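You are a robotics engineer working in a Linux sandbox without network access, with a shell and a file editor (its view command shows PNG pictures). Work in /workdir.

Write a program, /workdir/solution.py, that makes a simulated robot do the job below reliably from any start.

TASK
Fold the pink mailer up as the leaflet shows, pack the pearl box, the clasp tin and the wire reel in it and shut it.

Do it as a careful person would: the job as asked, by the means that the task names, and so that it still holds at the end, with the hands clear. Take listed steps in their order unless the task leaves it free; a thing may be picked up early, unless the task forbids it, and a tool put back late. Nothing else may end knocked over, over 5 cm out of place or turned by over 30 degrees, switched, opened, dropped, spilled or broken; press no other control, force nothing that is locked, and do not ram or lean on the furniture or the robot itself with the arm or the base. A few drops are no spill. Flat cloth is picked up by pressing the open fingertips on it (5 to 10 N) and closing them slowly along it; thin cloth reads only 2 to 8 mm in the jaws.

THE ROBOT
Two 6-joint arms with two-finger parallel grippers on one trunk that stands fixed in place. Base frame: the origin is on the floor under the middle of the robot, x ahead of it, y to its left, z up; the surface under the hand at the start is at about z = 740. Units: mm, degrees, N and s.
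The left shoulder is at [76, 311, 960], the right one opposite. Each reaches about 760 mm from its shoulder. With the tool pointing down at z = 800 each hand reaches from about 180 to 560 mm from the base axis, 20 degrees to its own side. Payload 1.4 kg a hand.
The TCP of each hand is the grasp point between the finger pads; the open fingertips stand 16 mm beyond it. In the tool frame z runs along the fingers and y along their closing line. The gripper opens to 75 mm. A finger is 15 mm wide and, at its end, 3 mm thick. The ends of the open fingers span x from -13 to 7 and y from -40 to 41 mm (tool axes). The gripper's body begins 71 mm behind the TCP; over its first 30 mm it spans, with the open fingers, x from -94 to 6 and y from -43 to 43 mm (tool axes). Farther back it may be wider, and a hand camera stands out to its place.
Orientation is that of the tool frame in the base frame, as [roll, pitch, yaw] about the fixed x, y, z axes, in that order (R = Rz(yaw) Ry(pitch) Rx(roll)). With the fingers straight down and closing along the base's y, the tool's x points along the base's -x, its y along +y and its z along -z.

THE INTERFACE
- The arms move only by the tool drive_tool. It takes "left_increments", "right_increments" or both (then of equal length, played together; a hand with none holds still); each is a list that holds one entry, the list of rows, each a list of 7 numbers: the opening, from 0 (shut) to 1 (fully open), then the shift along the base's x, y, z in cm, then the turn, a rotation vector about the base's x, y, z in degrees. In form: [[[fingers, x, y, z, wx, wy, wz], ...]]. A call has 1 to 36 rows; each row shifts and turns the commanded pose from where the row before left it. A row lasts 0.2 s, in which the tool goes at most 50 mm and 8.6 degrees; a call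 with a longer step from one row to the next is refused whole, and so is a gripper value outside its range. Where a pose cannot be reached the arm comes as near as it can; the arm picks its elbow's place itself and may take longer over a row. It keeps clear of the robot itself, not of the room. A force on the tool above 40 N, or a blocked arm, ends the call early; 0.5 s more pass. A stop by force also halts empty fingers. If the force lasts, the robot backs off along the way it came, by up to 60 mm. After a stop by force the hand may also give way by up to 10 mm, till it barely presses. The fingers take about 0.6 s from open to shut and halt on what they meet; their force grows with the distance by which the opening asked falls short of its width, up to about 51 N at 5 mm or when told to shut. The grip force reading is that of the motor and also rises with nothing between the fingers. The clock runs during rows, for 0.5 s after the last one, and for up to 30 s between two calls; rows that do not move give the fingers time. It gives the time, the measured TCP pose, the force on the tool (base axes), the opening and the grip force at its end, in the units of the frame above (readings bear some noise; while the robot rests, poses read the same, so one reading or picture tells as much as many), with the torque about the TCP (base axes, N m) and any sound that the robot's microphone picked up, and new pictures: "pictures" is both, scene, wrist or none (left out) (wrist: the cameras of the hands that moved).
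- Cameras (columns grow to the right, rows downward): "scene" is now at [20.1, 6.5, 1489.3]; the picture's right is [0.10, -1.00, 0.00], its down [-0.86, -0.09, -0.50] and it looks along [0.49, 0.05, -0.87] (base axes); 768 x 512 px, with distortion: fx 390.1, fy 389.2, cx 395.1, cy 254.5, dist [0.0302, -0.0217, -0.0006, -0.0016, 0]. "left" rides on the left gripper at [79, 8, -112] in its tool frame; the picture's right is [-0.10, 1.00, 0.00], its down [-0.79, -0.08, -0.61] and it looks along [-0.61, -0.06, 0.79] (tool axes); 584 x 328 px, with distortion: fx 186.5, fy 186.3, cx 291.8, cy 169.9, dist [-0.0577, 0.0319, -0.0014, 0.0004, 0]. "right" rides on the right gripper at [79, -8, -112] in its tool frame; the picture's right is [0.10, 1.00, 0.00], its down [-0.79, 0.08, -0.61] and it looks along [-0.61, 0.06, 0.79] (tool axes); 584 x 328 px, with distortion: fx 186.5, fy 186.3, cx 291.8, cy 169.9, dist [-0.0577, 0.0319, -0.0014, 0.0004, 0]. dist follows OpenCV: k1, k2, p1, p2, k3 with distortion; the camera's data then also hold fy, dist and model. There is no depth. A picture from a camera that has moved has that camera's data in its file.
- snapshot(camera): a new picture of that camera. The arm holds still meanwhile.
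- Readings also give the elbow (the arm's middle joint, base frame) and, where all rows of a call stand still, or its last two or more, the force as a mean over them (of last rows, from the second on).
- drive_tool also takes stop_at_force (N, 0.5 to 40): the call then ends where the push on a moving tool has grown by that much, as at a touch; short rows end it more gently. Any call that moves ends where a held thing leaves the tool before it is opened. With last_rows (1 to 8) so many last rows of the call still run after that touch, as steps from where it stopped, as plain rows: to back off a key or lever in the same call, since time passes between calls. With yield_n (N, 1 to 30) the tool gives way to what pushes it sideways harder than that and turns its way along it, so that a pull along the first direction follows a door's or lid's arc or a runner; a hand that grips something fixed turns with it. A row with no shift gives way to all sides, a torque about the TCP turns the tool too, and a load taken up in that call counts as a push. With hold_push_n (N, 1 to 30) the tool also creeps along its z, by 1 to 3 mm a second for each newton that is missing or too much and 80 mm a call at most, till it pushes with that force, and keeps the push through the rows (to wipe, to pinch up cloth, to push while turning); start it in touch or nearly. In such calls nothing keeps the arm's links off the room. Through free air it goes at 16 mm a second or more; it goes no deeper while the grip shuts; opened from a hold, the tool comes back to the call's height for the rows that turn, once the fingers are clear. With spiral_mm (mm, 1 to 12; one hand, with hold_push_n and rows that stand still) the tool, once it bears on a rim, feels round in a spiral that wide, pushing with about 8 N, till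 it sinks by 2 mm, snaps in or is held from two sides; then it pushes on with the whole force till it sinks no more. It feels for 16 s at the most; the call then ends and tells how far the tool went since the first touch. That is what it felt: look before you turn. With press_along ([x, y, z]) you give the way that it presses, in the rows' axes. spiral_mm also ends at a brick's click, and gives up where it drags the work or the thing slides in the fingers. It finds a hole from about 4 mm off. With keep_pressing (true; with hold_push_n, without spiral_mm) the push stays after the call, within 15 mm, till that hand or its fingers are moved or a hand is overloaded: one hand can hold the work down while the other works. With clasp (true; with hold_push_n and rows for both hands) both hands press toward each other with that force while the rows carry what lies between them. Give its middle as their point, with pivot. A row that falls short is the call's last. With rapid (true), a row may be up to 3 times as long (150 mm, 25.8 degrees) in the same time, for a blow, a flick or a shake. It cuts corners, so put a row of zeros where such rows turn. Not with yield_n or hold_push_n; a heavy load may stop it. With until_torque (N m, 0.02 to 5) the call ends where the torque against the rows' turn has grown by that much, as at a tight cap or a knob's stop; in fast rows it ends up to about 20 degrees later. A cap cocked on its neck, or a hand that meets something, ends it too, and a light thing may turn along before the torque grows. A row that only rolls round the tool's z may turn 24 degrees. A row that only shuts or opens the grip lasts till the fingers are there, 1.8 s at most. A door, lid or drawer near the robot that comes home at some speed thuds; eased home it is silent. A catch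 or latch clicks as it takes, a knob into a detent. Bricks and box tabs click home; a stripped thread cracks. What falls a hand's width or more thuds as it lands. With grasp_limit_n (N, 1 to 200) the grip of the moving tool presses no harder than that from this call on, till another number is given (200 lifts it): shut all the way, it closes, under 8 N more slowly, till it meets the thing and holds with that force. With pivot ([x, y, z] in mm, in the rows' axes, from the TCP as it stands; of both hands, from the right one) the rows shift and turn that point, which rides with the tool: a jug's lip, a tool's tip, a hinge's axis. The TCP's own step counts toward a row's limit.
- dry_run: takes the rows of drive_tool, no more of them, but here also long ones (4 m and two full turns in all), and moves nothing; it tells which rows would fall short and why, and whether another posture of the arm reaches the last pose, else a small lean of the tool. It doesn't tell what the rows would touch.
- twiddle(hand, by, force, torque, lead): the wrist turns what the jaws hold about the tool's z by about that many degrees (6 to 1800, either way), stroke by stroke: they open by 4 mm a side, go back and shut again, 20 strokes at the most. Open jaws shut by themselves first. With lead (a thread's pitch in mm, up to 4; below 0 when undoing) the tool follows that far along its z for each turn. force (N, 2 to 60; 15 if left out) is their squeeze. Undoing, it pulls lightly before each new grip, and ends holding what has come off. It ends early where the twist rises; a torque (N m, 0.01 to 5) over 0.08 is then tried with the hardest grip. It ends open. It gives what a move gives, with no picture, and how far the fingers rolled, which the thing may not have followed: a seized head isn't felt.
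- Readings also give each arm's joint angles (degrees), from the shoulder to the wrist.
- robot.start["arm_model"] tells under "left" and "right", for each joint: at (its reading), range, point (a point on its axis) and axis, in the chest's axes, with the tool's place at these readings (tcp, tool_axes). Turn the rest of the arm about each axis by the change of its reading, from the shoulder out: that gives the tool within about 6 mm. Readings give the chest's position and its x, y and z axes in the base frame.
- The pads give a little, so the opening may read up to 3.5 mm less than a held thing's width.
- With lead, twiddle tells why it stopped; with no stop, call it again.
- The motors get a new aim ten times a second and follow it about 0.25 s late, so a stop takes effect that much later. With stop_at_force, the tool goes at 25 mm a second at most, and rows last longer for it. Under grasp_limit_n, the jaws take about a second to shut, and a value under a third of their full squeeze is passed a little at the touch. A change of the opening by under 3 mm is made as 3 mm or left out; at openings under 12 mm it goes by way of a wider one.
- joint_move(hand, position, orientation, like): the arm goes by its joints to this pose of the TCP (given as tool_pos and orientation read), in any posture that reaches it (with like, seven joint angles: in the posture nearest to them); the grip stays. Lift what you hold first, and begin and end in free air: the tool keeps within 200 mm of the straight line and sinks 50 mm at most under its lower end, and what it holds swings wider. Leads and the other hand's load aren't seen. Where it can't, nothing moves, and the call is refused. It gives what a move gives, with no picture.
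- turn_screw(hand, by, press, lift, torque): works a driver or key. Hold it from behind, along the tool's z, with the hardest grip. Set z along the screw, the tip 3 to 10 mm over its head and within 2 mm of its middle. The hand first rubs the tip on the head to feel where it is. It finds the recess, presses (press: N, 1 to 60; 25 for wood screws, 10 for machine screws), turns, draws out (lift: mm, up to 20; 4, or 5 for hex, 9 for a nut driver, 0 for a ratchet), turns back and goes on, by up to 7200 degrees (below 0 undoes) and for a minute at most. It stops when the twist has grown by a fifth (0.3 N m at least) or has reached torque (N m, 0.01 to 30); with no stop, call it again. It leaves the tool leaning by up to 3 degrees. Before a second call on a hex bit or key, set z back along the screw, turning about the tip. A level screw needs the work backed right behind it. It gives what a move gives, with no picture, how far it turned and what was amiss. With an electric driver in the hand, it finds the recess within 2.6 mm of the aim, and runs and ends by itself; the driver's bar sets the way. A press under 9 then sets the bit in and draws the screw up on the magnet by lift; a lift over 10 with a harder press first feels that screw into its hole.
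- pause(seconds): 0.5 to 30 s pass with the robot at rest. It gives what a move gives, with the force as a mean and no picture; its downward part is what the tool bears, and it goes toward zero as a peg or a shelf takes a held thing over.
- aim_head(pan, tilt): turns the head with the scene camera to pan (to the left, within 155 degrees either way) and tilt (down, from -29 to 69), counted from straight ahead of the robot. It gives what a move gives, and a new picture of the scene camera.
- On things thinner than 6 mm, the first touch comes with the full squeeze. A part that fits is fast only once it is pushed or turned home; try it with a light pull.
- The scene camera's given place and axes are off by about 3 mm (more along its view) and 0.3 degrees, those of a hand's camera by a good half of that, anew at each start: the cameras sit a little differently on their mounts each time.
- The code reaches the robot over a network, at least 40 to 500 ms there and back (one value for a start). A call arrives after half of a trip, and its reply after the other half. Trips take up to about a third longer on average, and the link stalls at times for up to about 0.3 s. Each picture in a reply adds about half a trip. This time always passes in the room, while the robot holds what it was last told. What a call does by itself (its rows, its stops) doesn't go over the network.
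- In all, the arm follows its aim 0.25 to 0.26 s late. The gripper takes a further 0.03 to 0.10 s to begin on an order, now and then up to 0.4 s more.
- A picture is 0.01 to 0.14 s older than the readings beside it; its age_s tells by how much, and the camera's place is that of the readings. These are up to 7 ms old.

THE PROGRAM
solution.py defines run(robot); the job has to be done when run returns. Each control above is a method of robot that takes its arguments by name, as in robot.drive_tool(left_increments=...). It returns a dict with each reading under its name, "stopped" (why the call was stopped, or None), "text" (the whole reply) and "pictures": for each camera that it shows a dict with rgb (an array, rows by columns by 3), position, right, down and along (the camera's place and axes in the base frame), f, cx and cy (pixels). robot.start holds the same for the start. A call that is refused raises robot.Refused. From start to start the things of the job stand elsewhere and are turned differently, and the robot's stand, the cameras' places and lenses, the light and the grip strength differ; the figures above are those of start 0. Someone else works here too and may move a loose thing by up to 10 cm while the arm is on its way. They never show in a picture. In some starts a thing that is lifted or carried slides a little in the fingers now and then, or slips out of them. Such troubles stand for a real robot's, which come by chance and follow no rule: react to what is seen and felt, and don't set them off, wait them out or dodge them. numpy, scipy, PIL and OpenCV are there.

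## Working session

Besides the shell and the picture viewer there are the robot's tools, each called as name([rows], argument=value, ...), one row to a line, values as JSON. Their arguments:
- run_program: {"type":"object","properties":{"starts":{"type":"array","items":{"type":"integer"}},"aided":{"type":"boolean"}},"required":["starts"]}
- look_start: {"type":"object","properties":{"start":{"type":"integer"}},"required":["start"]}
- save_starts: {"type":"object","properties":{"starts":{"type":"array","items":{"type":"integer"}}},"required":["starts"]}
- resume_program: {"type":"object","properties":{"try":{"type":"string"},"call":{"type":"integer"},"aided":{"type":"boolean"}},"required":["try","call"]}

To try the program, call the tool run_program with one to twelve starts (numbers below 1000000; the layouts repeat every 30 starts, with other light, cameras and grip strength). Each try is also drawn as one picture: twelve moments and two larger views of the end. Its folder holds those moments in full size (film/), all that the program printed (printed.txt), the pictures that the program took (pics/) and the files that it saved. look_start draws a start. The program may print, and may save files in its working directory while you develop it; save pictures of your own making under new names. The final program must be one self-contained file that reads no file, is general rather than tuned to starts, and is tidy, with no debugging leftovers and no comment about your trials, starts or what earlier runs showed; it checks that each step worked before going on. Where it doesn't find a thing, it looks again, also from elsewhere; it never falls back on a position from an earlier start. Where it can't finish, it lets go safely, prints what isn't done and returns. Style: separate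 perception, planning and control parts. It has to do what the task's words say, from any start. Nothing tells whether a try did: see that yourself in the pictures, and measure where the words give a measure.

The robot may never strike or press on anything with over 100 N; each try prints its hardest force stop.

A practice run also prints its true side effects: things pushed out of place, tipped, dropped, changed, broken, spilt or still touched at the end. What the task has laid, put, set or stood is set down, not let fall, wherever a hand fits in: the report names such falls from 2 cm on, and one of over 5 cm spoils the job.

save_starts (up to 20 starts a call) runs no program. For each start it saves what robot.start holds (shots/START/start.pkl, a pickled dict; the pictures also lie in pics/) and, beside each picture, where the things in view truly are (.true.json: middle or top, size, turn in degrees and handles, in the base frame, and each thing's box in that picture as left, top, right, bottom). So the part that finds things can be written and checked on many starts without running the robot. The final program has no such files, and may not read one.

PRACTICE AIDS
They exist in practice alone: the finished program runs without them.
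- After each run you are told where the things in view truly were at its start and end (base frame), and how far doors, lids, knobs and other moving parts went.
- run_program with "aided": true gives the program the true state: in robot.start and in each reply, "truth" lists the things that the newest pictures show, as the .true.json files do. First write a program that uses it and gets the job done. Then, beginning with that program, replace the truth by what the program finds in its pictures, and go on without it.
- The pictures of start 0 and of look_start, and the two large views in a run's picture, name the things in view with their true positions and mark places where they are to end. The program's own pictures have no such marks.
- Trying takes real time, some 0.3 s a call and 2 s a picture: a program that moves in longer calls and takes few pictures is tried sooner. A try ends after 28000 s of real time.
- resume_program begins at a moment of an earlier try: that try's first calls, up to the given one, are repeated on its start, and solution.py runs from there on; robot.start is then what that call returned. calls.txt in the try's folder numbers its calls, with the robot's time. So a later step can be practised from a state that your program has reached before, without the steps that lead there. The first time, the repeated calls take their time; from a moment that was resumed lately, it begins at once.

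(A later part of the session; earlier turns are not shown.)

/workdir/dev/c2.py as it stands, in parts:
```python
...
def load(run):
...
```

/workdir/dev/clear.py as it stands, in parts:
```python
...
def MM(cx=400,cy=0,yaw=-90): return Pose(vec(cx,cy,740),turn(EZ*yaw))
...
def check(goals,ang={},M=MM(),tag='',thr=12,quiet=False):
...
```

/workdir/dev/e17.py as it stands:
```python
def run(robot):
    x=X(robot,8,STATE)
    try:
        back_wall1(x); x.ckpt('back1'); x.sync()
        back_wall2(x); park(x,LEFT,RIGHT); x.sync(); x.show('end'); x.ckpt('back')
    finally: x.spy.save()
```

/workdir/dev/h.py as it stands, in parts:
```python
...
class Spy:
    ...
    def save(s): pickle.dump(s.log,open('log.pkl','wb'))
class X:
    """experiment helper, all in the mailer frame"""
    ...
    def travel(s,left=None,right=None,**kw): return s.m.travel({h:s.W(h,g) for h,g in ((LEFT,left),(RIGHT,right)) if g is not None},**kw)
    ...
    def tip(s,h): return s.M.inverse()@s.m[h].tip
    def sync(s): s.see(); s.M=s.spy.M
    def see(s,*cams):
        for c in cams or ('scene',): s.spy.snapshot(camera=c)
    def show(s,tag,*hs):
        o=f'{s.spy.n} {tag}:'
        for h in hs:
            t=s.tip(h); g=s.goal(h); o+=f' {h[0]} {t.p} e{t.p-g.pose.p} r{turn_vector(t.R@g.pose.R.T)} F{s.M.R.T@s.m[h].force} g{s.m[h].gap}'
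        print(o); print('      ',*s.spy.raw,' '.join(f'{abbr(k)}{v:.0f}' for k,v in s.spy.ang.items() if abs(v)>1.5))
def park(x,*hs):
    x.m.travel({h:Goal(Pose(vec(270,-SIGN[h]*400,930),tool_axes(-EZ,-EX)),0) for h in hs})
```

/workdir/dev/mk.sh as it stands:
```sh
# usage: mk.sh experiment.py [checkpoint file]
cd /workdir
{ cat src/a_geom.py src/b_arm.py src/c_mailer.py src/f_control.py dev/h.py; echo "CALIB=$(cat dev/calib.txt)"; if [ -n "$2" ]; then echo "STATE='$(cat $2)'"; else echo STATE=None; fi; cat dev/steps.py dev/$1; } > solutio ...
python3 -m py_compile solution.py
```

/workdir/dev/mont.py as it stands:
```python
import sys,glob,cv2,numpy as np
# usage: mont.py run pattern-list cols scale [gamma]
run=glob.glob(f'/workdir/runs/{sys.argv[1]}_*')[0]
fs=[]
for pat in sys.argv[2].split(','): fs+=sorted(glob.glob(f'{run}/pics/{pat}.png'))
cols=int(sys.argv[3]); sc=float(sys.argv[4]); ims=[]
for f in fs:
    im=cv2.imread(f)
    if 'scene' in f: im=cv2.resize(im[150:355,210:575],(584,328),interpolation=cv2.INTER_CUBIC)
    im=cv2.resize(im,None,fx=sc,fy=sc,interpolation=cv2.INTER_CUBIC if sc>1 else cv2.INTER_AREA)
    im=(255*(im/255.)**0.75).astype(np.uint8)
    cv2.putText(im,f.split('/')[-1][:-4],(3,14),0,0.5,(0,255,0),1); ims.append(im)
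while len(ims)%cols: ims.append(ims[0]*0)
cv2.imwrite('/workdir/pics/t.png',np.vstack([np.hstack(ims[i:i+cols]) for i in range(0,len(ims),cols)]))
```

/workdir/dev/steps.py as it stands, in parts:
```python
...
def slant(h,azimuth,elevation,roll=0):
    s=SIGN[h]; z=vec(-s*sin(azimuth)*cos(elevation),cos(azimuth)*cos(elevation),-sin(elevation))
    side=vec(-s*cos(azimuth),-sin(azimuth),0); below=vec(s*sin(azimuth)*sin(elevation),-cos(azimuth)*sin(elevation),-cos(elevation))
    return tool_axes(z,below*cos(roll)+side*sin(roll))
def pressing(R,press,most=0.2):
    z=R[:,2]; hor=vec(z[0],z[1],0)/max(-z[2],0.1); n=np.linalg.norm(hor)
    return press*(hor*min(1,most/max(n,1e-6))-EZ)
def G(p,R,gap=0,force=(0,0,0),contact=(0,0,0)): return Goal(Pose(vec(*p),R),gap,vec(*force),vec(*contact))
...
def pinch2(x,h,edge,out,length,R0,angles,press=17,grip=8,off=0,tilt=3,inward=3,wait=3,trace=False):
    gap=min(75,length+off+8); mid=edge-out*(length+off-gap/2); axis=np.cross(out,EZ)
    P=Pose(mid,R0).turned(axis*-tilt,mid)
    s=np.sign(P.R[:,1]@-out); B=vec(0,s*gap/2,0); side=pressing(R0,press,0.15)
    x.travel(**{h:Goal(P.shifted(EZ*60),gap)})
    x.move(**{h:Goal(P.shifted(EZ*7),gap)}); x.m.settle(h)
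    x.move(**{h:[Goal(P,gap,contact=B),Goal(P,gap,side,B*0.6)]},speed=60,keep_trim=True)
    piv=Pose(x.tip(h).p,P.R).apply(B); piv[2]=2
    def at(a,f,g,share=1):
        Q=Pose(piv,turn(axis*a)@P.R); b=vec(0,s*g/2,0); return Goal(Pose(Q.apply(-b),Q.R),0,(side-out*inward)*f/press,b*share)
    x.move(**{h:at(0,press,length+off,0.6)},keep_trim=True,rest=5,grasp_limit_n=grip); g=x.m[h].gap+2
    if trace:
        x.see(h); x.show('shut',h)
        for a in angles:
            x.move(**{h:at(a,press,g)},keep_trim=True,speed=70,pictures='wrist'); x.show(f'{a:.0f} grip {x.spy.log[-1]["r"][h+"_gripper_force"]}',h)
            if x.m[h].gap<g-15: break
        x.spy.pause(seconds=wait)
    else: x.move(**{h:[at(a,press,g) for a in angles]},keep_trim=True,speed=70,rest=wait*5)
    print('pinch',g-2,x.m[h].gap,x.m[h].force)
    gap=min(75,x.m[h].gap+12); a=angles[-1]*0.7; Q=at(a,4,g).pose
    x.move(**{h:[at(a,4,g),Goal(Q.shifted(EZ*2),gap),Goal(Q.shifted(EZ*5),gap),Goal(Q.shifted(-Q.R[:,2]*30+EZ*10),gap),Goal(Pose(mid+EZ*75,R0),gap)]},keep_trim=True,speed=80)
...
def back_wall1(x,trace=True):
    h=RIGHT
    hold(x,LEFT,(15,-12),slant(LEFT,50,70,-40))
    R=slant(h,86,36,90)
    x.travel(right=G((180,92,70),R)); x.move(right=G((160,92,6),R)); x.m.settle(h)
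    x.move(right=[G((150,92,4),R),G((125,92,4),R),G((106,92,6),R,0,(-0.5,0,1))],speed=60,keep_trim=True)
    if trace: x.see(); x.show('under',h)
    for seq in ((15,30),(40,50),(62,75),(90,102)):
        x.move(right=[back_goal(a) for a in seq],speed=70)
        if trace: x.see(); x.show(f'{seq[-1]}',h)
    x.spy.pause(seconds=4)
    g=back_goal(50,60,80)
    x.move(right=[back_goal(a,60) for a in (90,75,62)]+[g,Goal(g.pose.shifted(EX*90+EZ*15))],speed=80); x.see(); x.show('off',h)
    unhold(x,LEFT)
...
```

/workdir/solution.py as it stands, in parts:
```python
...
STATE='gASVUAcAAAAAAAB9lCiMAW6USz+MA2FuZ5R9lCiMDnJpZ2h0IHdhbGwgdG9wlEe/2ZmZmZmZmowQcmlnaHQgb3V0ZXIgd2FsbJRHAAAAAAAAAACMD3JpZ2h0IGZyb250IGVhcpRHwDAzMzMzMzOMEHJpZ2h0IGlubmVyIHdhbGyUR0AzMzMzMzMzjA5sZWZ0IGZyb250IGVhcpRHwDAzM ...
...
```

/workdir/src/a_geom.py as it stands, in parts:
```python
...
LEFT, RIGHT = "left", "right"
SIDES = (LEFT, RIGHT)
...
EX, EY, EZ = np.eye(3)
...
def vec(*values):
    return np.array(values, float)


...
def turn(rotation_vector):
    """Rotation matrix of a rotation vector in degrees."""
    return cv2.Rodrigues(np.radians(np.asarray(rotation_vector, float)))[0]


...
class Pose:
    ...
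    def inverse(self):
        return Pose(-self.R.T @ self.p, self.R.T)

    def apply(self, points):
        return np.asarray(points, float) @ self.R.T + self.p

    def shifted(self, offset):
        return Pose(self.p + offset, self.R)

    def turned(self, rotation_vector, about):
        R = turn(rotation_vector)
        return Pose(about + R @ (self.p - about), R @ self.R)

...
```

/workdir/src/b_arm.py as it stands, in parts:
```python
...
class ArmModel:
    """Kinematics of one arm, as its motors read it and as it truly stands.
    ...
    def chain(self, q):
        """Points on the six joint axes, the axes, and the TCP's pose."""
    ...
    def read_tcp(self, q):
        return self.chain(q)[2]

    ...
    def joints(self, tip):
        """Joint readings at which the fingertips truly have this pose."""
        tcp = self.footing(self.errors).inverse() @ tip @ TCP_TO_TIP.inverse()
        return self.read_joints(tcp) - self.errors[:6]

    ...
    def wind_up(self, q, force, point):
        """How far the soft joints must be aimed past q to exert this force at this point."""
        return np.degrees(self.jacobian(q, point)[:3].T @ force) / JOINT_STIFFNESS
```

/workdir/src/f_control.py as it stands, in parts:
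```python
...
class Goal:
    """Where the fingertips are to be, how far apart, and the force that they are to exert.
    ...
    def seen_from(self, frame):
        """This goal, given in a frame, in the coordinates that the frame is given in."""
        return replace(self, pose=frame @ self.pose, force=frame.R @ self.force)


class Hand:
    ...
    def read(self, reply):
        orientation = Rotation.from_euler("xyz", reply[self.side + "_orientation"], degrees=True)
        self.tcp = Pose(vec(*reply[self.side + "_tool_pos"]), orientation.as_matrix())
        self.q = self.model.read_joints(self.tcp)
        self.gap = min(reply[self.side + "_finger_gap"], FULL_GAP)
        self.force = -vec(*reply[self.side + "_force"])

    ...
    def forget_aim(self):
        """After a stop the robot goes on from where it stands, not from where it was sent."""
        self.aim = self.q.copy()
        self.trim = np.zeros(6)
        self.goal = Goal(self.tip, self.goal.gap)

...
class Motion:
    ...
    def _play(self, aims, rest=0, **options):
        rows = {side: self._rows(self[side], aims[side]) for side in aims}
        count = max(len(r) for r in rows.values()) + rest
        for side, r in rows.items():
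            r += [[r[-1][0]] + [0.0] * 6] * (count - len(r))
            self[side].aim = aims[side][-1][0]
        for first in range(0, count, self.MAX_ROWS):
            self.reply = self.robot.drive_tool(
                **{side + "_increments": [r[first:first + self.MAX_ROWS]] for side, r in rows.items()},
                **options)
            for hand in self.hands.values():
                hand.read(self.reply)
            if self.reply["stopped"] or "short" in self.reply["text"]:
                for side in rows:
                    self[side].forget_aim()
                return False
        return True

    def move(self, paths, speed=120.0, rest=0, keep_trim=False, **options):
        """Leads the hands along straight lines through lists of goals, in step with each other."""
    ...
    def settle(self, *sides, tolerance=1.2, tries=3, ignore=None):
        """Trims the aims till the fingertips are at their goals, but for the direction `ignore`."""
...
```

resume_program(try="033_start8", call=63, aided=true)

```text
start 8: the program ran to its end; ended at 224 s after 49 calls; force stops 1, the hardest at 40 N; side effects: none; picture: runs/034_start8/film.png
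truly, at the start (base frame, mm): pink mailer middle [394.0, -21.0, 741.0], turned -88.0 degrees; pearl box middle [666.0, 266.0, 748.0], turned 91.0 degrees; pink mailer inside top [398.0, -21.0, 743.0], turned -88.0 degrees; clasp tin middle [423.0, 296.0, 748.0], turned 148.0 degrees; wire reel middle [491.0, -398.0, 748.0], turned 29.0 degrees; pink mailer right wall top middle [400.0, -186.0, 741.0], turned to 0.0 degrees (shut 90.0, open 0.0); pink mailer right outer wall middle [399.0, -151.0, 741.0], turned to -0.0 degrees (shut 90.0, open 0.0); pink mailer right front ear middle [312.0, -144.0, 741.0], turned to -0.0 degrees (shut 90.0, open 0.0); pink mailer right inner wall middle [402.0, -220.0, 741.0], turned to 0.0 degrees (shut 90.0, open 0.0); pink mailer left front ear middle [303.0, 95.0, 741.0], turned to -0.0 degrees (shut 90.0, open 0.0); pink mailer left outer wall middle [389.0, 109.0, 741.0], turned to -0.0 degrees (shut 90.0, open 0.0); pink mailer left wall top middle [387.0, 144.0, 741.0], turned to 0.0 degrees (shut 90.0, open 0.0); pink mailer right back ear middle [485.0, -138.0, 741.0], turned to 0.0 degrees (shut 90.0, open 0.0); pink mailer left inner wall middle [386.0, 178.0, 741.0], turned to 0.0 degrees (shut 90.0, open 0.0); pink mailer front wall middle [306.0, -25.0, 741.0], turned to 0.0 degrees (shut 90.0, open 0.0); pink mailer left back ear middle [476.0, 102.0, 741.0], turned to 0.0 degrees (shut 90.0, open 0.0)
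truly, at the end (base frame, mm): pink mailer middle [365.0, 39.0, 742.0], turned -88.0 degrees; pearl box middle [666.0, 266.0, 748.0], turned 91.0 degrees; pink mailer inside top [369.0, 39.0, 743.0], turned -88.0 degrees; clasp tin middle [423.0, 296.0, 748.0], turned 148.0 degrees; wire reel middle [491.0, -398.0, 748.0], turned 29.0 degrees; pink mailer left inner wall middle [357.0, 237.0, 751.0], turned to 16.5 degrees (shut 90.0, open 0.0); pink mailer left wall top middle [359.0, 204.0, 742.0], turned to 0.7 degrees (shut 90.0, open 0.0); pink mailer left front ear middle [296.0, 155.0, 771.0], turned to -16.1 degrees (shut 90.0, open 0.0); pink mailer left outer wall middle [360.0, 169.0, 742.0], turned to -0.0 degrees (shut 90.0, open 0.0); pink mailer right inner wall middle [373.0, -158.0, 752.0], turned to 19.1 degrees (shut 90.0, open 0.0); pink mailer right wall top middle [372.0, -126.0, 742.0], turned to -0.3 degrees (shut 90.0, open 0.0); pink mailer left back ear middle [447.0, 162.0, 742.0], turned to 0.3 degrees (shut 90.0, open 0.0); pink mailer right front ear middle [305.0, -82.0, 771.0], turned to -16.1 degrees (shut 90.0, open 0.0); pink mailer right outer wall middle [370.0, -91.0, 742.0], turned to 0.0 degrees (shut 90.0, open 0.0); pink mailer front wall middle [308.0, 37.0, 773.0], turned to 87.8 degrees (shut 90.0, open 0.0); pink mailer left lid wing middle [536.0, 156.0, 742.0], turned to 0.1 degrees (shut 90.0, open 0.0)
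truly, parts that move: pink mailer right wall top turns from 90 (shut) to 0 (open) degrees: 0 at the start, -0.4 to 1.1 on the way, -0.3 at the end; pink mailer right outer wall turns from 90 (shut) to 0 (open) degrees: -0 at the start, -0.3 to 0.1 on the way, 0 at the end; pink mailer right front ear turns from 90 (shut) to 0 (open) degrees: -0 at the start, -33.4 to -0 on the way, -16.1 at the end; pink mailer right inner wall turns from 90 (shut) to 0 (open) degrees: 0 at the start, 0 to 41.7 on the way, 19.1 at the end; pink mailer left front ear turns from 90 (shut) to 0 (open) degrees: -0 at the start, -33.4 to -0 on the way, -16.1 at the end; pink mailer left outer wall turns from 90 (shut) to 0 (open) degrees: -0 at the start, -0.1 to 0.6 on the way, -0 at the end; pink mailer left wall top turns from 90 (shut) to 0 (open) degrees: 0 at the start, -0.5 to 3.3 on the way, 0.7 at the end; pink mailer right back ear turns from 90 (shut) to 0 (open) degrees: 0 at the start, 0 to 64.1 on the way, 23.3 at the end
69 hold: l [ 15.7 -13.7   4.8] e[ 0.7 -1.7  1.8] r[-0.5 -0.4 -0.4] F[  1.5   1.  -14.8] g0.0
       [393.0, -23.0, 741.0] -88.0 0 RFE-16 RIW19 LFE-16 RBE19 LIW16 FW88
   ! 72 stopped in row 5 (right hand): the force on the tool passed its limit at 40 N (the readings are from after the stop); the commanded pose is now the measured one
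73 under: r [139.5  93.5   4.4] e[0. 0. 0.] r[0. 0. 0.] F[-0.  -0.9  0.1] g0.0
       [393.0, -23.0, 742.0] -88.0 0 RFE-16 RIW19 LFE-16 RBE19 LIW16 FW88
75 30: r [96.5 88.5 23.3] e[-2.5 -2.7  6.9] r[-0.8  1.5  0.2] F[ 0.3 -0.9  3. ] g0.0
       [386.0, 5.0, 743.0] -87.0 1 RFE-16 RIW19 LFE-16 RBE38 LIW16 FW88
77 50: r [82.7 79.7 32.4] e[-1.3 -5.   4.3] r[-1.8  1.5  0.1] F[-0.9 -0.9 -0.5] g0.0
       [383.0, 8.0, 743.0] -87.0 1 RFE-16 RIW19 LFE-16 RBE56 LIW16 FW88
79 75: r [73.6 57.8 42. ] e[ -4.5 -13.6   2.2] r[-4.4  0.7  0.4] F[ 1.   2.4 -0.4] g0.0
       [376.0, 18.0, 742.0] -86.0 0 RFE-16 RIW19 LFE-16 RBE64 LIW16 FW88
81 102: r [73.4 31.4 36.6] e[ -0.6 -20.4  -8.4] r[-5.5 -2.3  0.9] F[-1.3 -0.8  0.5] g0.0
       [363.0, 36.0, 742.0] -90.0 0 RFE-16 RIW19 LFE-16 RBE46 LIW16 FW88
84 off: r [170.2  84.9  42.3] e[ 0.2  0.3 -0.8] r[0.4 0.  0.1] F[ 0.9  1.6 -0.2] g0.0
       [365.0, 39.0, 741.0] -88.0 0 RFE-16 RIW19 LFE-16 RBE31 LIW16 FW88
CKPT back1 85
91 hold: l [-156.   -14.7    5.9] e[4.  0.3 2.9] r[-0.3 -0.6 -0.4] F[ -0.8  -0.6 -15.4] g69.5
       [365.0, 39.0, 742.0] -88.0 0 RFE-16 RIW19 LFE-16 RBE31 LIW16 FW88
98 90: r [77.  46.3 34.6] e[  1.  -14.7  -9.4] r[-4.6 -0.4  0.7] F[ 0.2  3.1 -1.8] g0.0
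       [365.0, 39.0, 742.0] -88.0 0 RFE-16 RIW19 LFE-16 RBE28 LIW16 FW88
100 122: r [81.6 15.4 17.2] e[  9.9 -20.7 -25.5] r[-3.8 -5.1  1.3] F[ 0.2  0.8 -1.3] g0.0
       [365.0, 39.0, 742.0] -88.0 0 RFE-16 RIW19 LFE-16 RBE23 LIW16 FW88
102 152: r [83.7  9.   5.6] e[ 13.7  -7.7 -22.2] r[-0.5 -4.4  1. ] F[-0.2 -1.6 -2.6] g0.0
       [365.0, 39.0, 741.0] -88.0 0 RFE-16 RIW19 LFE-16 RBE23 LIW16 FW88
107 held: r [68.9 16.4 28. ] e[-1.1 -0.2  0.3] r[0.5 0.3 0.2] F[-0.1 -0.9  0.6] g0.0 l [-155.1  -15.4    5.8] e[ 4.9 -0.4  2.8] r[-0.4 -0.9 -0.4] F[  0.7  -0.  -16.3] g69.5
       [365.0, 39.0, 742.0] -88.0 0 RFE-16 RIW19 LFE-16 RBE23 LIW16 FW88
109 off: r [177.4  69.1  57.4] e[-0.7 -2.3  2.5] r[0.3 0.1 0. ] F[1.6 2.7 0. ] g0.0
       [365.0, 39.0, 742.0] -88.0 0 RFE-16 RIW19 LFE-16 RBE23 LIW16 FW88
112 end:
       [365.0, 39.0, 742.0] -88.0 0 RFE-16 RIW19 LFE-16 RBE23 LIW16 FW88
CKPT back 112
```

```bash
cd /workdir && python3 - <<'EOF'
import pickle
L=pickle.load(open('runs/034_start8/log.pkl','rb'))
for e in L:
    if e['n'] in (70,71,72): print(e['n'],e['r']['text'][:1100],'\n')
EOF
grep -n -E "^ *(7[0-3])\b" runs/034_start8/calls.txt | cut -c1-600
```

```text
70 time_s: 155.1
left_tool_pos: [372.3, -43.2, 760.9]
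left_orientation: [167.7, 16.7, 88.1]
left_force: [-2.2, 0.9, 16.8]
left_wrist_torque: [0.08, -0.01, 0.03]
left_finger_gap: 0.0
left_gripper_force: 10.8
left_joint angles: [50.6, 45.0, 0.0, 94.9, 19.5, 88.5, -39.2]
left_elbow: [190.9, 140.2, 1147.0]
right_tool_pos: [486.5, -210.7, 815.5]
right_orientation: [126.8, 0.9, 177.3]
right_force: [-2.1, 0.6, 1.0]
right_wrist_torque: [-0.06, 0.0, 0.02]
right_finger_gap: 0.0
right_gripper_force: 0.1
right_joint angles: [-5.6, 57.5, 0.0, 72.7, 52.8, 36.9, -4.9]
right_elbow: [301.1, -323.8, 1102.0]
right joints allow a turn about the tool's z of: [120.0, -110.0]
chest position: [-0.2, -0.2, 960.1]
chest axes: [[1.0, 0.0, 0.0002], [0.0, 1.0, 0.0], [-0.0002, 0.0, 1.0]]
head pan, tilt: [-0.8, 52.3] 

71 time_s: 156.4
left_tool_pos: [372.3, -43.2, 760.9]
left_orientation: [167.7, 16.7, 88.1]
left_force: [-2.3, 1.0, 16.3]
left_wrist_torque: [0.12, -0.02, 0.0]
left_finger_gap: 0.0
left_gripper_force: 11.7
left_joint angles: [50.6, 45.0, 0.0, 94.9, 19.5, 88.5, -39.2]
left_elbow: [190.9, 140.2, 1147.0]
right_tool_pos: [486.7, -189.3, 751.4]
right_orientation: [126.6, 1.2, 177.3]
right_force: [-1.2, -1.9, 1.7]
right_wrist_torque: [-0.01, 0.02, 0.01]
right_finger_gap: 0.0
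right_gripper_force: 0.0
right_joint angles: [-3.0, 64.3, 0.0, 75.6, 39.2, 36.6, -0.5]
right_elbow: [318.0, -313.8, 1073.9]
right joints allow a turn about the tool's z of: [120.0, -120.0]
chest position: [-0.2, -0.2, 960.1]
chest axes: [[1.0, 0.0, 0.0002], [0.0, 1.0, 0.0], [-0.0002, 0.0, 1.0]]
head pan, tilt: [-0.8, 52.3] 

72 time_s: 158.0
left_tool_pos: [377.8, -45.5, 765.6]
left_orientation: [166.2, 17.1, 87.8]
left_force: [-0.2, -0.6, 0.0]
left_wrist_torque: [-0.02, -0.05, -0.04]
left_finger_gap: 0.0
left_gripper_force: 11.1
left_joint angles: [50.6, 44.6, 0.0, 94.7, 18.9, 89.4, -39.4]
left_elbow: [190.1, 140.9, 1147.9]
right_tool_pos: [488.4, -168.7, 751.1]
right_orientation: [126.4, 0.9, 176.2]
right_force: [0.9, 0.0, -0.1]
right_wrist_torque: [-0.02, -0.01, 0.03]
right_finger_gap: 0.0
right_gripper_force: 0.1
right_joint angles: [-0.7, 63.3, 0.0, 78.2, 33.4, 36.5, 5.2]
right_elbow: [316.1, -303.1, 1079.0]
right joints allow a turn about the tool's z of: [110.0, -120.0]
chest position: [0.0, -0.2, 960.1]
chest axes: [[1.0, 0.0, 0.0], [0.0, 1.0, 0.0], [0.0, 0.0, 1.0]]
head pan, tilt: [-0.8, 52.3]
stops so far: 1, the hardest at 40 N
stopped in row 5 (right hand): the force on the tool passed its limit at 40 N (the readings are from after the stop); the commanded pose is now the measured one 

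70:70 155.1 s drive_tool
71:71 156.4 s drive_tool
72:72 158.0 s drive_tool
73:73 158.2 s snapshot
```

```bash
cd /workdir && python3 - <<'EOF'
s=open('src/f_control.py').read()
s=s.replace("""                for side in rows:
                    self[side].forget_aim()""","""                for side in SIDES if self.reply["stopped"] else rows:
                    self[side].forget_aim()""")
open('src/f_control.py','w').write(s)
s=open('dev/steps.py').read()
s=s.replace("""x.move(right=G((160,92,6),R)); x.m.settle(h)
    x.move(right=[G((150,92,4),R),G((125,92,4),R),G((106,92,6),R,0,(-0.5,0,1))],speed=60,keep_trim=True)""","""x.move(right=G((156,92,8),R)); x.m.settle(h)
    x.move(right=[G((140,92,8),R),G((120,92,8),R,0,(-0.5,0,0.7)),G((106,92,9),R,0,(-0.5,0,1.2))],speed=40,keep_trim=True)""")
open('dev/steps.py','w').write(s)
EOF
sh dev/mk.sh e17.py runs/033_start8/ck_front.txt
```

```text
(no output)
```

resume_program(try="033_start8", call=63, aided=true)

```text
start 8: the program ran to its end; ended at 230 s after 53 calls; force stops 0; side effects: none; picture: runs/035_start8/film.png
truly, at the start (base frame, mm): pink mailer middle [394.0, -21.0, 741.0], turned -88.0 degrees; pearl box middle [666.0, 266.0, 748.0], turned 91.0 degrees; pink mailer inside top [398.0, -21.0, 743.0], turned -88.0 degrees; clasp tin middle [423.0, 296.0, 748.0], turned 148.0 degrees; wire reel middle [491.0, -398.0, 748.0], turned 29.0 degrees; pink mailer right wall top middle [400.0, -186.0, 741.0], turned to 0.0 degrees (shut 90.0, open 0.0); pink mailer right outer wall middle [399.0, -151.0, 741.0], turned to -0.0 degrees (shut 90.0, open 0.0); pink mailer right front ear middle [312.0, -144.0, 741.0], turned to -0.0 degrees (shut 90.0, open 0.0); pink mailer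 right inner wall middle [402.0, -220.0, 741.0], turned to 0.0 degrees (shut 90.0, open 0.0); pink mailer left front ear middle [303.0, 95.0, 741.0], turned to -0.0 degrees (shut 90.0, open 0.0); pink mailer left outer wall middle [389.0, 109.0, 741.0], turned to -0.0 degrees (shut 90.0, open 0.0); pink mailer left wall top middle [387.0, 144.0, 741.0], turned to 0.0 degrees (shut 90.0, open 0.0); pink mailer right back ear middle [485.0, -138.0, 741.0], turned to 0.0 degrees (shut 90.0, open 0.0); pink mailer left inner wall middle [386.0, 178.0, 741.0], turned to 0.0 degrees (shut 90.0, open 0.0); pink mailer front wall middle [306.0, -25.0, 741.0], turned to 0.0 degrees (shut 90.0, open 0.0); pink mailer left back ear middle [476.0, 102.0, 741.0], turned to 0.0 degrees (shut 90.0, open 0.0)
truly, at the end (base frame, mm): pink mailer middle [409.0, -21.0, 742.0], turned -80.0 degrees; pearl box middle [666.0, 266.0, 748.0], turned 91.0 degrees; pink mailer inside top [413.0, -21.0, 743.0], turned -80.0 degrees; clasp tin middle [423.0, 296.0, 748.0], turned 148.0 degrees; wire reel middle [491.0, -398.0, 748.0], turned 29.0 degrees; pink mailer left inner wall middle [374.0, 173.0, 751.0], turned to 16.6 degrees (shut 90.0, open 0.0); pink mailer right inner wall middle [445.0, -216.0, 752.0], turned to 19.1 degrees (shut 90.0, open 0.0); pink mailer right front ear middle [367.0, -150.0, 771.0], turned to -16.1 degrees (shut 90.0, open 0.0); pink mailer right wall top middle [439.0, -184.0, 742.0], turned to -0.3 degrees (shut 90.0, open 0.0); pink mailer left wall top middle [380.0, 141.0, 742.0], turned to 0.9 degrees (shut 90.0, open 0.0); pink mailer right outer wall middle [433.0, -149.0, 742.0], turned to 0.2 degrees (shut 90.0, open 0.0); pink mailer left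 front ear middle [324.0, 84.0, 771.0], turned to -16.1 degrees (shut 90.0, open 0.0); pink mailer left outer wall middle [386.0, 106.0, 742.0], turned to -0.0 degrees (shut 90.0, open 0.0); pink mailer left back ear middle [473.0, 112.0, 742.0], turned to 0.4 degrees (shut 90.0, open 0.0); pink mailer front wall middle [352.0, -32.0, 773.0], turned to 87.2 degrees (shut 90.0, open 0.0); pink mailer right back ear middle [514.0, -111.0, 764.0], turned to 61.9 degrees (shut 90.0, open 0.0)
truly, parts that move: pink mailer right wall top turns from 90 (shut) to 0 (open) degrees: 0 at the start, -0.4 to 0 on the way, -0.3 at the end; pink mailer right outer wall turns from 90 (shut) to 0 (open) degrees: -0 at the start, -0 to 0.2 on the way, 0.2 at the end; pink mailer right front ear turns from 90 (shut) to 0 (open) degrees: -0 at the start, -16.2 to -0 on the way, -16.1 at the end; pink mailer right inner wall turns from 90 (shut) to 0 (open) degrees: 0 at the start, 0 to 19.2 on the way, 19.1 at the end; pink mailer left front ear turns from 90 (shut) to 0 (open) degrees: -0 at the start, -16.2 to -0 on the way, -16.1 at the end; pink mailer left outer wall turns from 90 (shut) to 0 (open) degrees: -0 at the start, -0.1 to 0.3 on the way, -0 at the end; pink mailer left wall top turns from 90 (shut) to 0 (open) degrees: 0 at the start, -0.5 to 0.9 on the way, 0.9 at the end; pink mailer right back ear turns from 90 (shut) to 0 (open) degrees: 0 at the start, 0 to 124.1 on the way, 61.9 at the end
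69 hold: l [ 17.1 -13.9   4.9] e[ 2.1 -1.9  1.9] r[-0.7 -0.8 -0.5] F[  1.1  -0.5 -16.8] g0.0
       [393.0, -23.0, 741.0] -88.0 0 RFE-16 RIW19 LFE-16 RBE19 LIW16 FW88
77 under: r [110.4  95.2  16. ] e[4.4 3.2 7. ] r[-0.5  0.7 -0.4] F[-2.3 -1.  -0.2] g0.0
       [393.0, -23.0, 741.0] -87.0 0 RFE-16 RIW19 LFE-16 RBE47 LIW16 FW88
79 30: r [106.   95.5  15. ] e[ 7.   4.2 -1.3] r[-0.3  0.2 -0.5] F[-2.3 -5.8  4.9] g0.0
       [393.0, -23.0, 741.0] -87.0 0 RFE-16 RIW19 LFE-16 RBE54 LIW16 FW88
81 50: r [79.5 79.7 36.8] e[-4.5 -5.   8.7] r[-2.5  3.   0.9] F[-2.5 -1.5  1.4] g0.0
       [393.0, -23.0, 741.0] -87.0 0 RFE-16 RIW19 LFE-16 RBE115 LIW16 FW88
83 75: r [72.3 62.  43.8] e[-5.8 -9.4  4. ] r[-4.4  2.   0.7] F[ 0.9  2.8 -1.3] g0.0
       [393.0, -23.0, 741.0] -87.0 0 RFE-16 RIW19 LFE-16 RBE120 LIW16 FW88
85 102: r [72.8 29.9 35.4] e[ -1.2 -22.   -9.6] r[-6.4 -1.6  1.2] F[ 0.9  4.7 -1.5] g0.0
       [393.0, -23.0, 741.0] -87.0 0 RFE-16 RIW19 LFE-16 RBE102 LIW16 FW88
88 off: r [168.5  86.5  40.1] e[-1.5  1.8 -3. ] r[-0.   0.5  0.3] F[ 2.2  3.7 -2.7] g0.0
       [405.0, -21.0, 741.0] -81.0 0 RFE-16 RIW19 LFE-16 RBE54 LIW16 FW87
CKPT back1 89
93 hold: l [-159.   -14.2    4.9] e[1.  0.8 1.9] r[-0.1 -0.1  0.4] F[  2.4  -0.9 -17.7] g69.5
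       [405.0, -21.0, 742.0] -81.0 0 RFE-16 RIW19 LFE-16 RBE54 LIW17 FW87
102 90: r [76.1 47.  34.3] e[  0.1 -14.   -9.7] r[-3.  -2.3  1.5] F[-1.4 -0.4 -0.5] g0.0
       [405.0, -21.0, 742.0] -81.0 0 RFE-16 RIW19 LFE-16 RBE110 LIW17 FW87
104 122: r [82.5 33.5  9.9] e[ 10.8  -2.6 -32.8] r[ 2.4 -4.4  3.2] F[-0.   1.1  0.5] g0.0
       [407.0, -21.0, 742.0] -80.0 0 RFE-16 RIW19 LFE-16 RBE104 LIW17 FW87
106 152: r [82.9 19.8  6.7] e[ 12.9   3.1 -21.1] r[ 2.6 -3.7  2.3] F[-1.4 -6.1 -1.8] g0.0
       [407.0, -21.0, 741.0] -80.0 0 RFE-16 RIW19 LFE-16 RBE105 LIW17 FW87
111 held: r [68.4 14.4 29.9] e[-1.6 -2.3  2.1] r[-0.3  0.1  0.4] F[-1.1  6.9 -0.1] g0.0 l [-159.   -14.6    4.9] e[1.  0.4 1.9] r[-0.2 -0.1  0.4] F[  2.    1.  -17.2] g69.5
       [407.0, -21.0, 742.0] -80.0 0 RFE-16 RIW19 LFE-16 RBE104 LIW17 FW87
   MARGIN right [178.1  71.4  54.8] [ -4.9  95.7  13.5 108.   24.6 -40.6]
113 off: r [164.4 103.5  16.6] e[-13.8  32.1 -38.3] r[21.8 -1.4 -0.7] F[ 7.1  4.  -6.6] g0.0
       [409.0, -21.0, 742.0] -79.0 0 RFE-16 RIW19 LFE-16 RBE62 LIW17 FW87
116 end:
       [409.0, -21.0, 742.0] -80.0 0 RFE-16 RIW19 LFE-16 RBE62 LIW17 FW87
CKPT back 116
```

```bash
cd /workdir && ls runs/035_start8/pics | grep png | tr '\n' ' '; python3 dev/mont.py 035 '0[0-2]?_scene' 3 0.8; python3 - <<'EOF'
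import pickle
L=pickle.load(open('/workdir/runs/035_start8/log.pkl','rb'))
for e in L:
    t=e['r'].get('truth')
    if t and e['n'] in (77,79,81):
        t=t['things'] if isinstance(t,dict) else t
        print(e['n'],[(x['name'][12:],x.get('now'),x.get('centre',[0,0,0])[2]) for x in t])
EOF
```

```text
083_scene.png 099_scene.png 101_scene.png 103_scene.png 105_scene.png 107_scene.png 110_scene.png 112_scene.png 125_scene.png 127_scene.png 129_scene.png 135_scene.png 137_scene.png 140_scene.png 77 [('', None, 741.0), ('', None, 748.0), ('inside', None, 0), ('', None, 748.0), ('', None, 748.0), ('right back ear', 46.9, 760.0), ('front wall', 88.2, 773.0), ('right lid wing', 0.3, 742.0), ('right outer wall', 0.0, 742.0), ('right wall top', -0.4, 742.0), ('back wall', -0.0, 741.0), ('right front ear', -16.2, 771.0), ('right inner wall', 19.2, 752.0), ('left front ear', -16.2, 771.0), ('left outer wall', 0.1, 742.0), ('lid', 0.0, 742.0)]
79 [('', None, 741.0), ('', None, 748.0), ('inside', None, 0), ('', None, 748.0), ('', None, 748.0), ('right back ear', 54.1, 762.0), ('front wall', 88.2, 773.0), ('right lid wing', 0.3, 743.0), ('right outer wall', 0.0, 742.0), ('right wall top', -0.4, 742.0), ('back wall', 0.6, 742.0), ('right front ear', -16.2, 771.0), ('right inner wall', 19.2, 752.0), ('left front ear', -16.2, 771.0), ('left outer wall', 0.1, 742.0), ('lid', 0.0, 743.0)]
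81 [('', None, 741.0), ('', None, 748.0), ('inside', None, 0), ('', None, 748.0), ('', None, 748.0), ('right back ear', 115.2, 764.0), ('front wall', 88.2, 773.0), ('right outer wall', 0.0, 742.0), ('right lid wing', 0.3, 742.0), ('back wall', 0.0, 742.0), ('right wall top', -0.4, 742.0), ('right front ear', -16.2, 771.0), ('right inner wall', 19.2, 752.0), ('lid', -0.0, 742.0), ('left front ear', -16.2, 771.0), ('left outer wall', 0.1, 742.0)]Traceback (most recent call last):
  File "/workdir/dev/mont.py", line 14, in <module>
    cv2.imwrite('/workdir/pics/t.png',np.vstack([np.hstack(ims[i:i+cols]) for i in range(0,len(ims),cols)]))
                                      ~~~~~~~~~^^^^^^^^^^^^^^^^^^^^^^^^^^^^^^^^^^^^^^^^^^^^^^^^^^^^^^^^^^^^
    return _nx.concatenate(arrs, 0, dtype=dtype, casting=casting)
           ~~~~~~~~~~~~~~~^^^^^^^^^^^^^^^^^^^^^^^^^^^^^^^^^^^^^^^
ValueError: need at least one array to concatenate
```

```bash
cd /workdir && cat > dev/t.py <<'EOF'
exec(open('/workdir/dev/clear.py').read())
M=MM(392)
def cmd(h,g,M):
    m=ArmModel(h); w=g.seen_from(M); q=m.joints(w.pose); d=1.06*m.wind_up(q,w.force,w.pose.apply(w.contact)); b=m.read_tcp(q+d)
    print('      cam',b.apply(vec(79,0,-112)),'W',m.chain(q+d)[0][3],'d',d)
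for el in (65,):
  for a in (0,30,45,55,60):
    P=Pose(vec(113,88,2),slant(RIGHT,90,el)).turned(EX*(a-3),vec(113,56,2))
    g=Goal(P,60,pressing(slant(RIGHT,90,el),17,.15)-EY*3,P.inverse().apply(vec(113,56,2)))
    check({RIGHT:g},{'back wall':a,'right inner wall':19,'front wall':20},M,f'{el} {a}',thr=20); cmd(RIGHT,g,M)
EOF
python3 dev/t.py
cat > dev/e18.py <<'EOF'
def run(robot):
    x=X(robot,8,STATE); A=(8,16,25,34,44,52)
    try:
        park(x,LEFT,RIGHT); x.sync()
        pinch2(x,RIGHT,vec(113,118,0),EY,61.5,slant(RIGHT,90,65),A,off=8,trace=True,wait=5); x.sync(); x.see('right'); x.show('end')
    finally: x.spy.save()
EOF
sh dev/mk.sh e18.py
```

```text
65 0  r q[ 20.  52.  81.  41.  66. -68.] mg46 wind71 | 
      cam [ 451. -241.  778.] W [ 473. -143.  945.] d [ 1.  6.  3.  1.  1. -0.]
65 30  r q[ 25.  34. 121.  -9.  78. -68.] mg50 wind130 | r.finger-right back ear 14
      cam [ 363. -257.  780.] W [ 339. -164.  943.] d [ 1.  6.  4. 13. -3.  2.]
65 45  r q[ 28.  34. 135. -37.  85. -70.] mg36 wind152 | r.finger-right back ear 14
      cam [ 333. -263.  765.] W [ 282. -176.  921.] d [ 1.  6.  4. 18. -5.  3.]
65 55  r q[ 30.  38. 142. -56.  90. -72.] mg29 wind159 | r.finger-right back ear 14
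      cam [ 323. -265.  753.] W [ 250. -184.  899.] d [ 1.  5.  4. 21. -6.  4.]
65 60  r q[ 31.  42. 144. -67.  92. -74.] mg21 wind161 | r.finger-right back ear 14
      cam [ 320. -265.  746.] W [ 236. -188.  886.] d [ 1.  5.  3. 22. -6.  4.]
```

run_program(starts=[8], aided=true)

```text
start 8: the program ran to its end; ended at 32 s after 16 calls; force stops 0; side effects: none; picture: runs/036_start8/film.png
truly, at the start (base frame, mm): pink mailer middle [394.0, -21.0, 741.0], turned -88.0 degrees; pearl box middle [666.0, 266.0, 748.0], turned 91.0 degrees; pink mailer inside top [398.0, -21.0, 743.0], turned -88.0 degrees; clasp tin middle [423.0, 296.0, 748.0], turned 148.0 degrees; wire reel middle [491.0, -398.0, 748.0], turned 29.0 degrees; pink mailer right wall top middle [400.0, -186.0, 741.0], turned to 0.0 degrees (shut 90.0, open 0.0); pink mailer right outer wall middle [399.0, -151.0, 741.0], turned to -0.0 degrees (shut 90.0, open 0.0); pink mailer right front ear middle [312.0, -144.0, 741.0], turned to -0.0 degrees (shut 90.0, open 0.0); pink mailer right inner wall middle [402.0, -220.0, 741.0], turned to 0.0 degrees (shut 90.0, open 0.0); pink mailer left front ear middle [303.0, 95.0, 741.0], turned to -0.0 degrees (shut 90.0, open 0.0); pink mailer left outer wall middle [389.0, 109.0, 741.0], turned to -0.0 degrees (shut 90.0, open 0.0); pink mailer left wall top middle [387.0, 144.0, 741.0], turned to 0.0 degrees (shut 90.0, open 0.0); pink mailer right back ear middle [485.0, -138.0, 741.0], turned to 0.0 degrees (shut 90.0, open 0.0); pink mailer left inner wall middle [386.0, 178.0, 741.0], turned to 0.0 degrees (shut 90.0, open 0.0); pink mailer front wall middle [306.0, -25.0, 741.0], turned to 0.0 degrees (shut 90.0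, open 0.0); pink mailer left back ear middle [476.0, 102.0, 741.0], turned to 0.0 degrees (shut 90.0, open 0.0)
truly, at the end (base frame, mm): pink mailer middle [397.0, -20.0, 745.0], turned -87.0 degrees; pearl box middle [666.0, 266.0, 748.0], turned 91.0 degrees; pink mailer inside top [401.0, -20.0, 747.0], turned -87.0 degrees; clasp tin middle [423.0, 296.0, 748.0], turned 148.0 degrees; wire reel middle [491.0, -398.0, 748.0], turned 29.0 degrees; pink mailer right back ear middle [489.0, -136.0, 742.0], turned to -0.2 degrees (shut 90.0, open 0.0); pink mailer right outer wall middle [403.0, -150.0, 745.0], turned to 0.0 degrees (shut 90.0, open 0.0); pink mailer right wall top middle [405.0, -185.0, 746.0], turned to 0.4 degrees (shut 90.0, open 0.0); pink mailer right lid wing middle [577.0, -121.0, 743.0], turned to 0.0 degrees (shut 90.0, open 0.0); pink mailer right inner wall middle [407.0, -219.0, 746.0], turned to 0.0 degrees (shut 90.0, open 0.0); pink mailer back wall middle [484.0, -16.0, 742.0], turned to 5.3 degrees (shut 90.0, open 0.0); pink mailer lid middle [571.0, -11.0, 743.0], turned to -1.8 degrees (shut 90.0, open 0.0); pink mailer right front ear middle [317.0, -145.0, 752.0], turned to 1.3 degrees (shut 90.0, open 0.0); pink mailer front wall middle [309.0, -25.0, 752.0], turned to 0.0 degrees (shut 90.0, open 0.0); pink mailer tuck flap middle [653.0, -7.0, 742.0], turned to -0.0 degrees (shut 90.0, open 0.0); pink mailer left back ear middle [477.0, 104.0, 742.0], turned to -0.0 degrees (shut 90.0, open 0.0)
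truly, parts that move: pink mailer right wall top turns from 90 (shut) to 0 (open) degrees: 0 at the start, 0 to 0.4 on the way, 0.4 at the end; pink mailer right outer wall turns from 90 (shut) to 0 (open) degrees: -0 at the start, -0 to 1 on the way, 0 at the end; pink mailer right front ear turns from 90 (shut) to 0 (open) degrees: -0 at the start, -0 to 1.3 on the way, 1.3 at the end; pink mailer right inner wall turns from 90 (shut) to 0 (open) degrees: 0 at the start, 0 to 0 on the way, 0 at the end; pink mailer left front ear turns from 90 (shut) to 0 (open) degrees: -0 at the start, -0 to -0 on the way, -0 at the end; pink mailer left outer wall turns from 90 (shut) to 0 (open) degrees: -0 at the start, -0 to -0 on the way, -0 at the end; pink mailer left wall top turns from 90 (shut) to 0 (open) degrees: 0 at the start, 0 to 0 on the way, 0 at the end; pink mailer right back ear turns from 90 (shut) to 0 (open) degrees: 0 at the start, -0.2 to 13.7 on the way, -0.2 at the end
8 shut: r [110.8  86.5   3.3] e[-0.7  2.6  3.1] r[0.9 0.  0.3] F[ -3.5  -3.2 -18.6] g64.9
       [396.0, -21.0, 742.0] -87.0 0 
9 8 grip 5.1: r [111.   84.4   6. ] e[-0.5  1.9  1.1] r[-0.1  0.2  0.2] F[ -3.   -5.9 -18.4] g64.7
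       [396.0, -21.0, 742.0] -88.0 0 RBE6 BW6
10 16 grip 9.9: r [110.8  83.3  10.5] e[-0.7  1.6  1. ] r[-0.   0.2 -0.2] F[ -1.6  -4.7 -18.6] g62.5
       [396.0, -21.0, 742.0] -88.0 0 RBE10 BW13
11 25 grip 7.4: r [110.   81.4  15.5] e[-1.5  1.2  1. ] r[-0.4  0.8  0. ] F[ -1.8  -5.3 -17.6] g61.8
       [396.0, -20.0, 743.0] -88.0 1 RBE14 BW21
12 34 grip 0.1: r [109.6  55.9   4.8] e[ -1.9 -21.9 -14.4] r[-4.9  0.4  0.6] F[ -2.   -3.  -16.1] g2.2
       [396.0, -20.0, 742.0] -87.0 0 BW5 lid-2
pinch 64.9 2.2 [ -3.1   1.9 -16.1]
16 end:
       [397.0, -20.0, 745.0] -87.0 4 BW5 lid-2
```

```bash
cd /workdir && cat >> dev/steps.py <<'EOF'
def pinch3(x,h,edge,out,length,R0,stages=((22,3),(50,4)),press=17,grip=12,off=7,tilt=3,inward=5,trace=False):
    gap=min(75,length+off+7); mid=edge-out*(length+off-gap/2); axis=np.cross(out,EZ)
    P=Pose(mid,R0).turned(axis*-tilt,mid)
    s=np.sign(P.R[:,1]@-out); B=vec(0,s*gap/2,0); side=pressing(R0,press,0.15)
    x.travel(**{h:Goal(P.shifted(EZ*60),gap)})
    def at(a,f,g,share=1,inw=1):
        Q=Pose(piv,turn(axis*a)@P.R); b=vec(0,s*g/2,0); return Goal(Pose(Q.apply(-b),Q.R),0,(side-out*inward*inw)*f/press,b*share)
    for k,(upto,wait) in enumerate(stages):
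        x.move(**{h:Goal(P.shifted(EZ*7),gap)}); x.m.settle(h)
        x.move(**{h:[Goal(P,gap,contact=B),Goal(P,gap,side,B*0.6)]},speed=60,keep_trim=True)
        piv=Pose(x.tip(h).p,P.R).apply(B); piv[2]=2
        x.move(**{h:at(0,press,length+off,0.6)},keep_trim=True,rest=7,grasp_limit_n=grip); g=x.m[h].gap+2
        piv=Pose(x.tip(h).p,P.R).apply(vec(0,s*g/2,0)); piv[2]=2
        if trace: x.see(h); x.show('shut',h)
        angles=np.linspace(0,upto,int(upto/8)+2)[1:]
        if trace:
            for a in angles:
                x.move(**{h:at(a,press,g)},keep_trim=True,speed=70,pictures='wrist'); x.show(f'{a:.0f} grip {x.spy.log[-1]["r"][h+"_gripper_force"]}',h)
                if x.m[h].gap<g-20: break
            x.spy.pause(seconds=wait)
        else: x.move(**{h:[at(a,press,g) for a in angles]},keep_trim=True,speed=70,rest=wait*5)
        print('pinch',g-2,x.m[h].gap,x.m[h].force)
        a=upto*0.6; Q=at(a,4,g).pose
        x.move(**{h:[at(a,8,g),replace(at(a,4,g,inw=0),gap=gap),Goal(Q.shifted(EZ*5),gap)]},keep_trim=True,speed=80,rest=1)
    x.move(**{h:[Goal(Q.shifted(-Q.R[:,2]*30+EZ*10),gap),Goal(Pose(mid+EZ*75,R0),gap)]},keep_trim=True,speed=80)
EOF
cat > dev/e18.py <<'EOF'
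def run(robot):
    x=X(robot,8,STATE)
    try:
        park(x,LEFT,RIGHT); x.sync()
        pinch3(x,RIGHT,vec(112,118,0),EY,61.5,slant(RIGHT,90,65),((24,4),(52,5)),trace=True); x.sync(); x.see('right'); x.show('end')
    finally: x.spy.save()
EOF
sh dev/mk.sh e18.py
```

```text
(no output)
```

run_program(starts=[8], aided=true)

```text
start 8: the program ran to its end; ended at 51 s after 27 calls; force stops 0; side effects: none; picture: runs/037_start8/film.png
truly, at the start (base frame, mm): pink mailer middle [394.0, -21.0, 741.0], turned -88.0 degrees; pearl box middle [666.0, 266.0, 748.0], turned 91.0 degrees; pink mailer inside top [398.0, -21.0, 743.0], turned -88.0 degrees; clasp tin middle [423.0, 296.0, 748.0], turned 148.0 degrees; wire reel middle [491.0, -398.0, 748.0], turned 29.0 degrees; pink mailer right wall top middle [400.0, -186.0, 741.0], turned to 0.0 degrees (shut 90.0, open 0.0); pink mailer right outer wall middle [399.0, -151.0, 741.0], turned to -0.0 degrees (shut 90.0, open 0.0); pink mailer right front ear middle [312.0, -144.0, 741.0], turned to -0.0 degrees (shut 90.0, open 0.0); pink mailer right inner wall middle [402.0, -220.0, 741.0], turned to 0.0 degrees (shut 90.0, open 0.0); pink mailer left front ear middle [303.0, 95.0, 741.0], turned to -0.0 degrees (shut 90.0, open 0.0); pink mailer left outer wall middle [389.0, 109.0, 741.0], turned to -0.0 degrees (shut 90.0, open 0.0); pink mailer left wall top middle [387.0, 144.0, 741.0], turned to 0.0 degrees (shut 90.0, open 0.0); pink mailer right back ear middle [485.0, -138.0, 741.0], turned to 0.0 degrees (shut 90.0, open 0.0); pink mailer left inner wall middle [386.0, 178.0, 741.0], turned to 0.0 degrees (shut 90.0, open 0.0); pink mailer front wall middle [306.0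, -25.0, 741.0], turned to 0.0 degrees (shut 90.0, open 0.0); pink mailer left back ear middle [476.0, 102.0, 741.0], turned to 0.0 degrees (shut 90.0, open 0.0)
truly, at the end (base frame, mm): pink mailer middle [377.0, -15.0, 744.0], turned -97.0 degrees; pearl box middle [666.0, 266.0, 748.0], turned 91.0 degrees; pink mailer inside top [381.0, -15.0, 745.0], turned -97.0 degrees; clasp tin middle [423.0, 296.0, 748.0], turned 148.0 degrees; wire reel middle [491.0, -398.0, 748.0], turned 29.0 degrees; pink mailer right back ear middle [448.0, -145.0, 742.0], turned to -0.0 degrees (shut 90.0, open 0.0); pink mailer right lid wing middle [536.0, -146.0, 742.0], turned to 0.4 degrees (shut 90.0, open 0.0); pink mailer back wall middle [464.0, -26.0, 742.0], turned to 2.5 degrees (shut 90.0, open 0.0); pink mailer right outer wall middle [361.0, -144.0, 744.0], turned to 0.3 degrees (shut 90.0, open 0.0); pink mailer lid middle [550.0, -36.0, 742.0], turned to -0.0 degrees (shut 90.0, open 0.0); pink mailer right wall top middle [356.0, -179.0, 744.0], turned to 0.2 degrees (shut 90.0, open 0.0); pink mailer right inner wall middle [352.0, -213.0, 745.0], turned to -0.0 degrees (shut 90.0, open 0.0); pink mailer tuck flap middle [632.0, -47.0, 742.0], turned to 0.3 degrees (shut 90.0, open 0.0); pink mailer right front ear middle [276.0, -123.0, 748.0], turned to 0.5 degrees (shut 90.0, open 0.0); pink mailer left lid wing middle [564.0, 73.0, 742.0], turned to 0.1 degrees (shut 90.0, open 0.0); pink mailer left back ear middle [477.0, 93.0, 742.0], turned to 0.0 degrees (shut 90.0, open 0.0)
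truly, parts that move: pink mailer right wall top turns from 90 (shut) to 0 (open) degrees: 0 at the start, 0 to 0.2 on the way, 0.2 at the end; pink mailer right outer wall turns from 90 (shut) to 0 (open) degrees: -0 at the start, -0 to 0.3 on the way, 0.3 at the end; pink mailer right front ear turns from 90 (shut) to 0 (open) degrees: -0 at the start, -0 to 0.5 on the way, 0.5 at the end; pink mailer right inner wall turns from 90 (shut) to 0 (open) degrees: 0 at the start, 0 to 0 on the way, -0 at the end; pink mailer left front ear turns from 90 (shut) to 0 (open) degrees: -0 at the start, -0 to -0 on the way, -0 at the end; pink mailer left outer wall turns from 90 (shut) to 0 (open) degrees: -0 at the start, -0 to -0 on the way, -0 at the end; pink mailer left wall top turns from 90 (shut) to 0 (open) degrees: 0 at the start, 0 to 0 on the way, 0 at the end; pink mailer right back ear turns from 90 (shut) to 0 (open) degrees: 0 at the start, -0.1 to 10.6 on the way, -0 at the end
8 shut: r [109.6  86.2   2. ] e[-1.2  2.6  1.8] r[ 0.7 -0.1 -0.1] F[ -1.7  -6.2 -16.2] g60.9
       [394.0, -21.0, 742.0] -87.0 0 
9 6 grip 8.9: r [109.2  85.9   4.4] e[-0.4 -0.4  0.8] r[-0.8  0.4 -0.2] F[ -2.6  -8.1 -18.3] g60.7
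       [395.0, -21.0, 742.0] -87.0 0 BW4
10 12 grip 9.0: r [108.3  84.8   7.9] e[-1.3 -1.1  1. ] r[-0.9  0.5 -0.5] F[ -3.4  -7.4 -17.9] g60.7
       [395.0, -20.0, 742.0] -88.0 0 RBE6 BW8
11 18 grip 8.1: r [108.   83.   11.1] e[-1.6 -2.2  0.9] r[-1.2  0.8 -0.3] F[ -2.8  -8.3 -18.3] g60.5
       [395.0, -20.0, 742.0] -88.0 0 RBE11 BW13
   ! 12 stopped in row 2 (right hand): the arm was blocked (hand on something outside); the commanded pose is now the measured one
12 24 grip 0.1: r [108.8  88.5  15.7] e[0. 0. 0.] r[0. 0. 0.] F[-0.2 -1.6 -2.8] g53.0
       [395.0, -20.0, 742.0] -87.0 1 BW3
pinch 60.9 53.0 [-1.6  0.1 -2.8]
21 shut: r [108.1  98.8   2.9] e[-2.9 14.4  2.7] r[2.6 1.1 0.4] F[ -1.4  -4.9 -20.5] g29.5
       [386.0, -17.0, 744.0] -92.0 3 BW3
22 7 grip 2.9: r [107.6  92.8   2.3] e[-0.5 -5.9 -0.9] r[-2.5  1.4 -1. ] F[ -2.   -2.7 -23.7] g8.8
       [386.0, -17.0, 744.0] -92.0 3 BW3
pinch 29.5 8.8 [ -2.8   1.9 -23.7]
27 end:
       [377.0, -15.0, 744.0] -97.0 3 BW2
```

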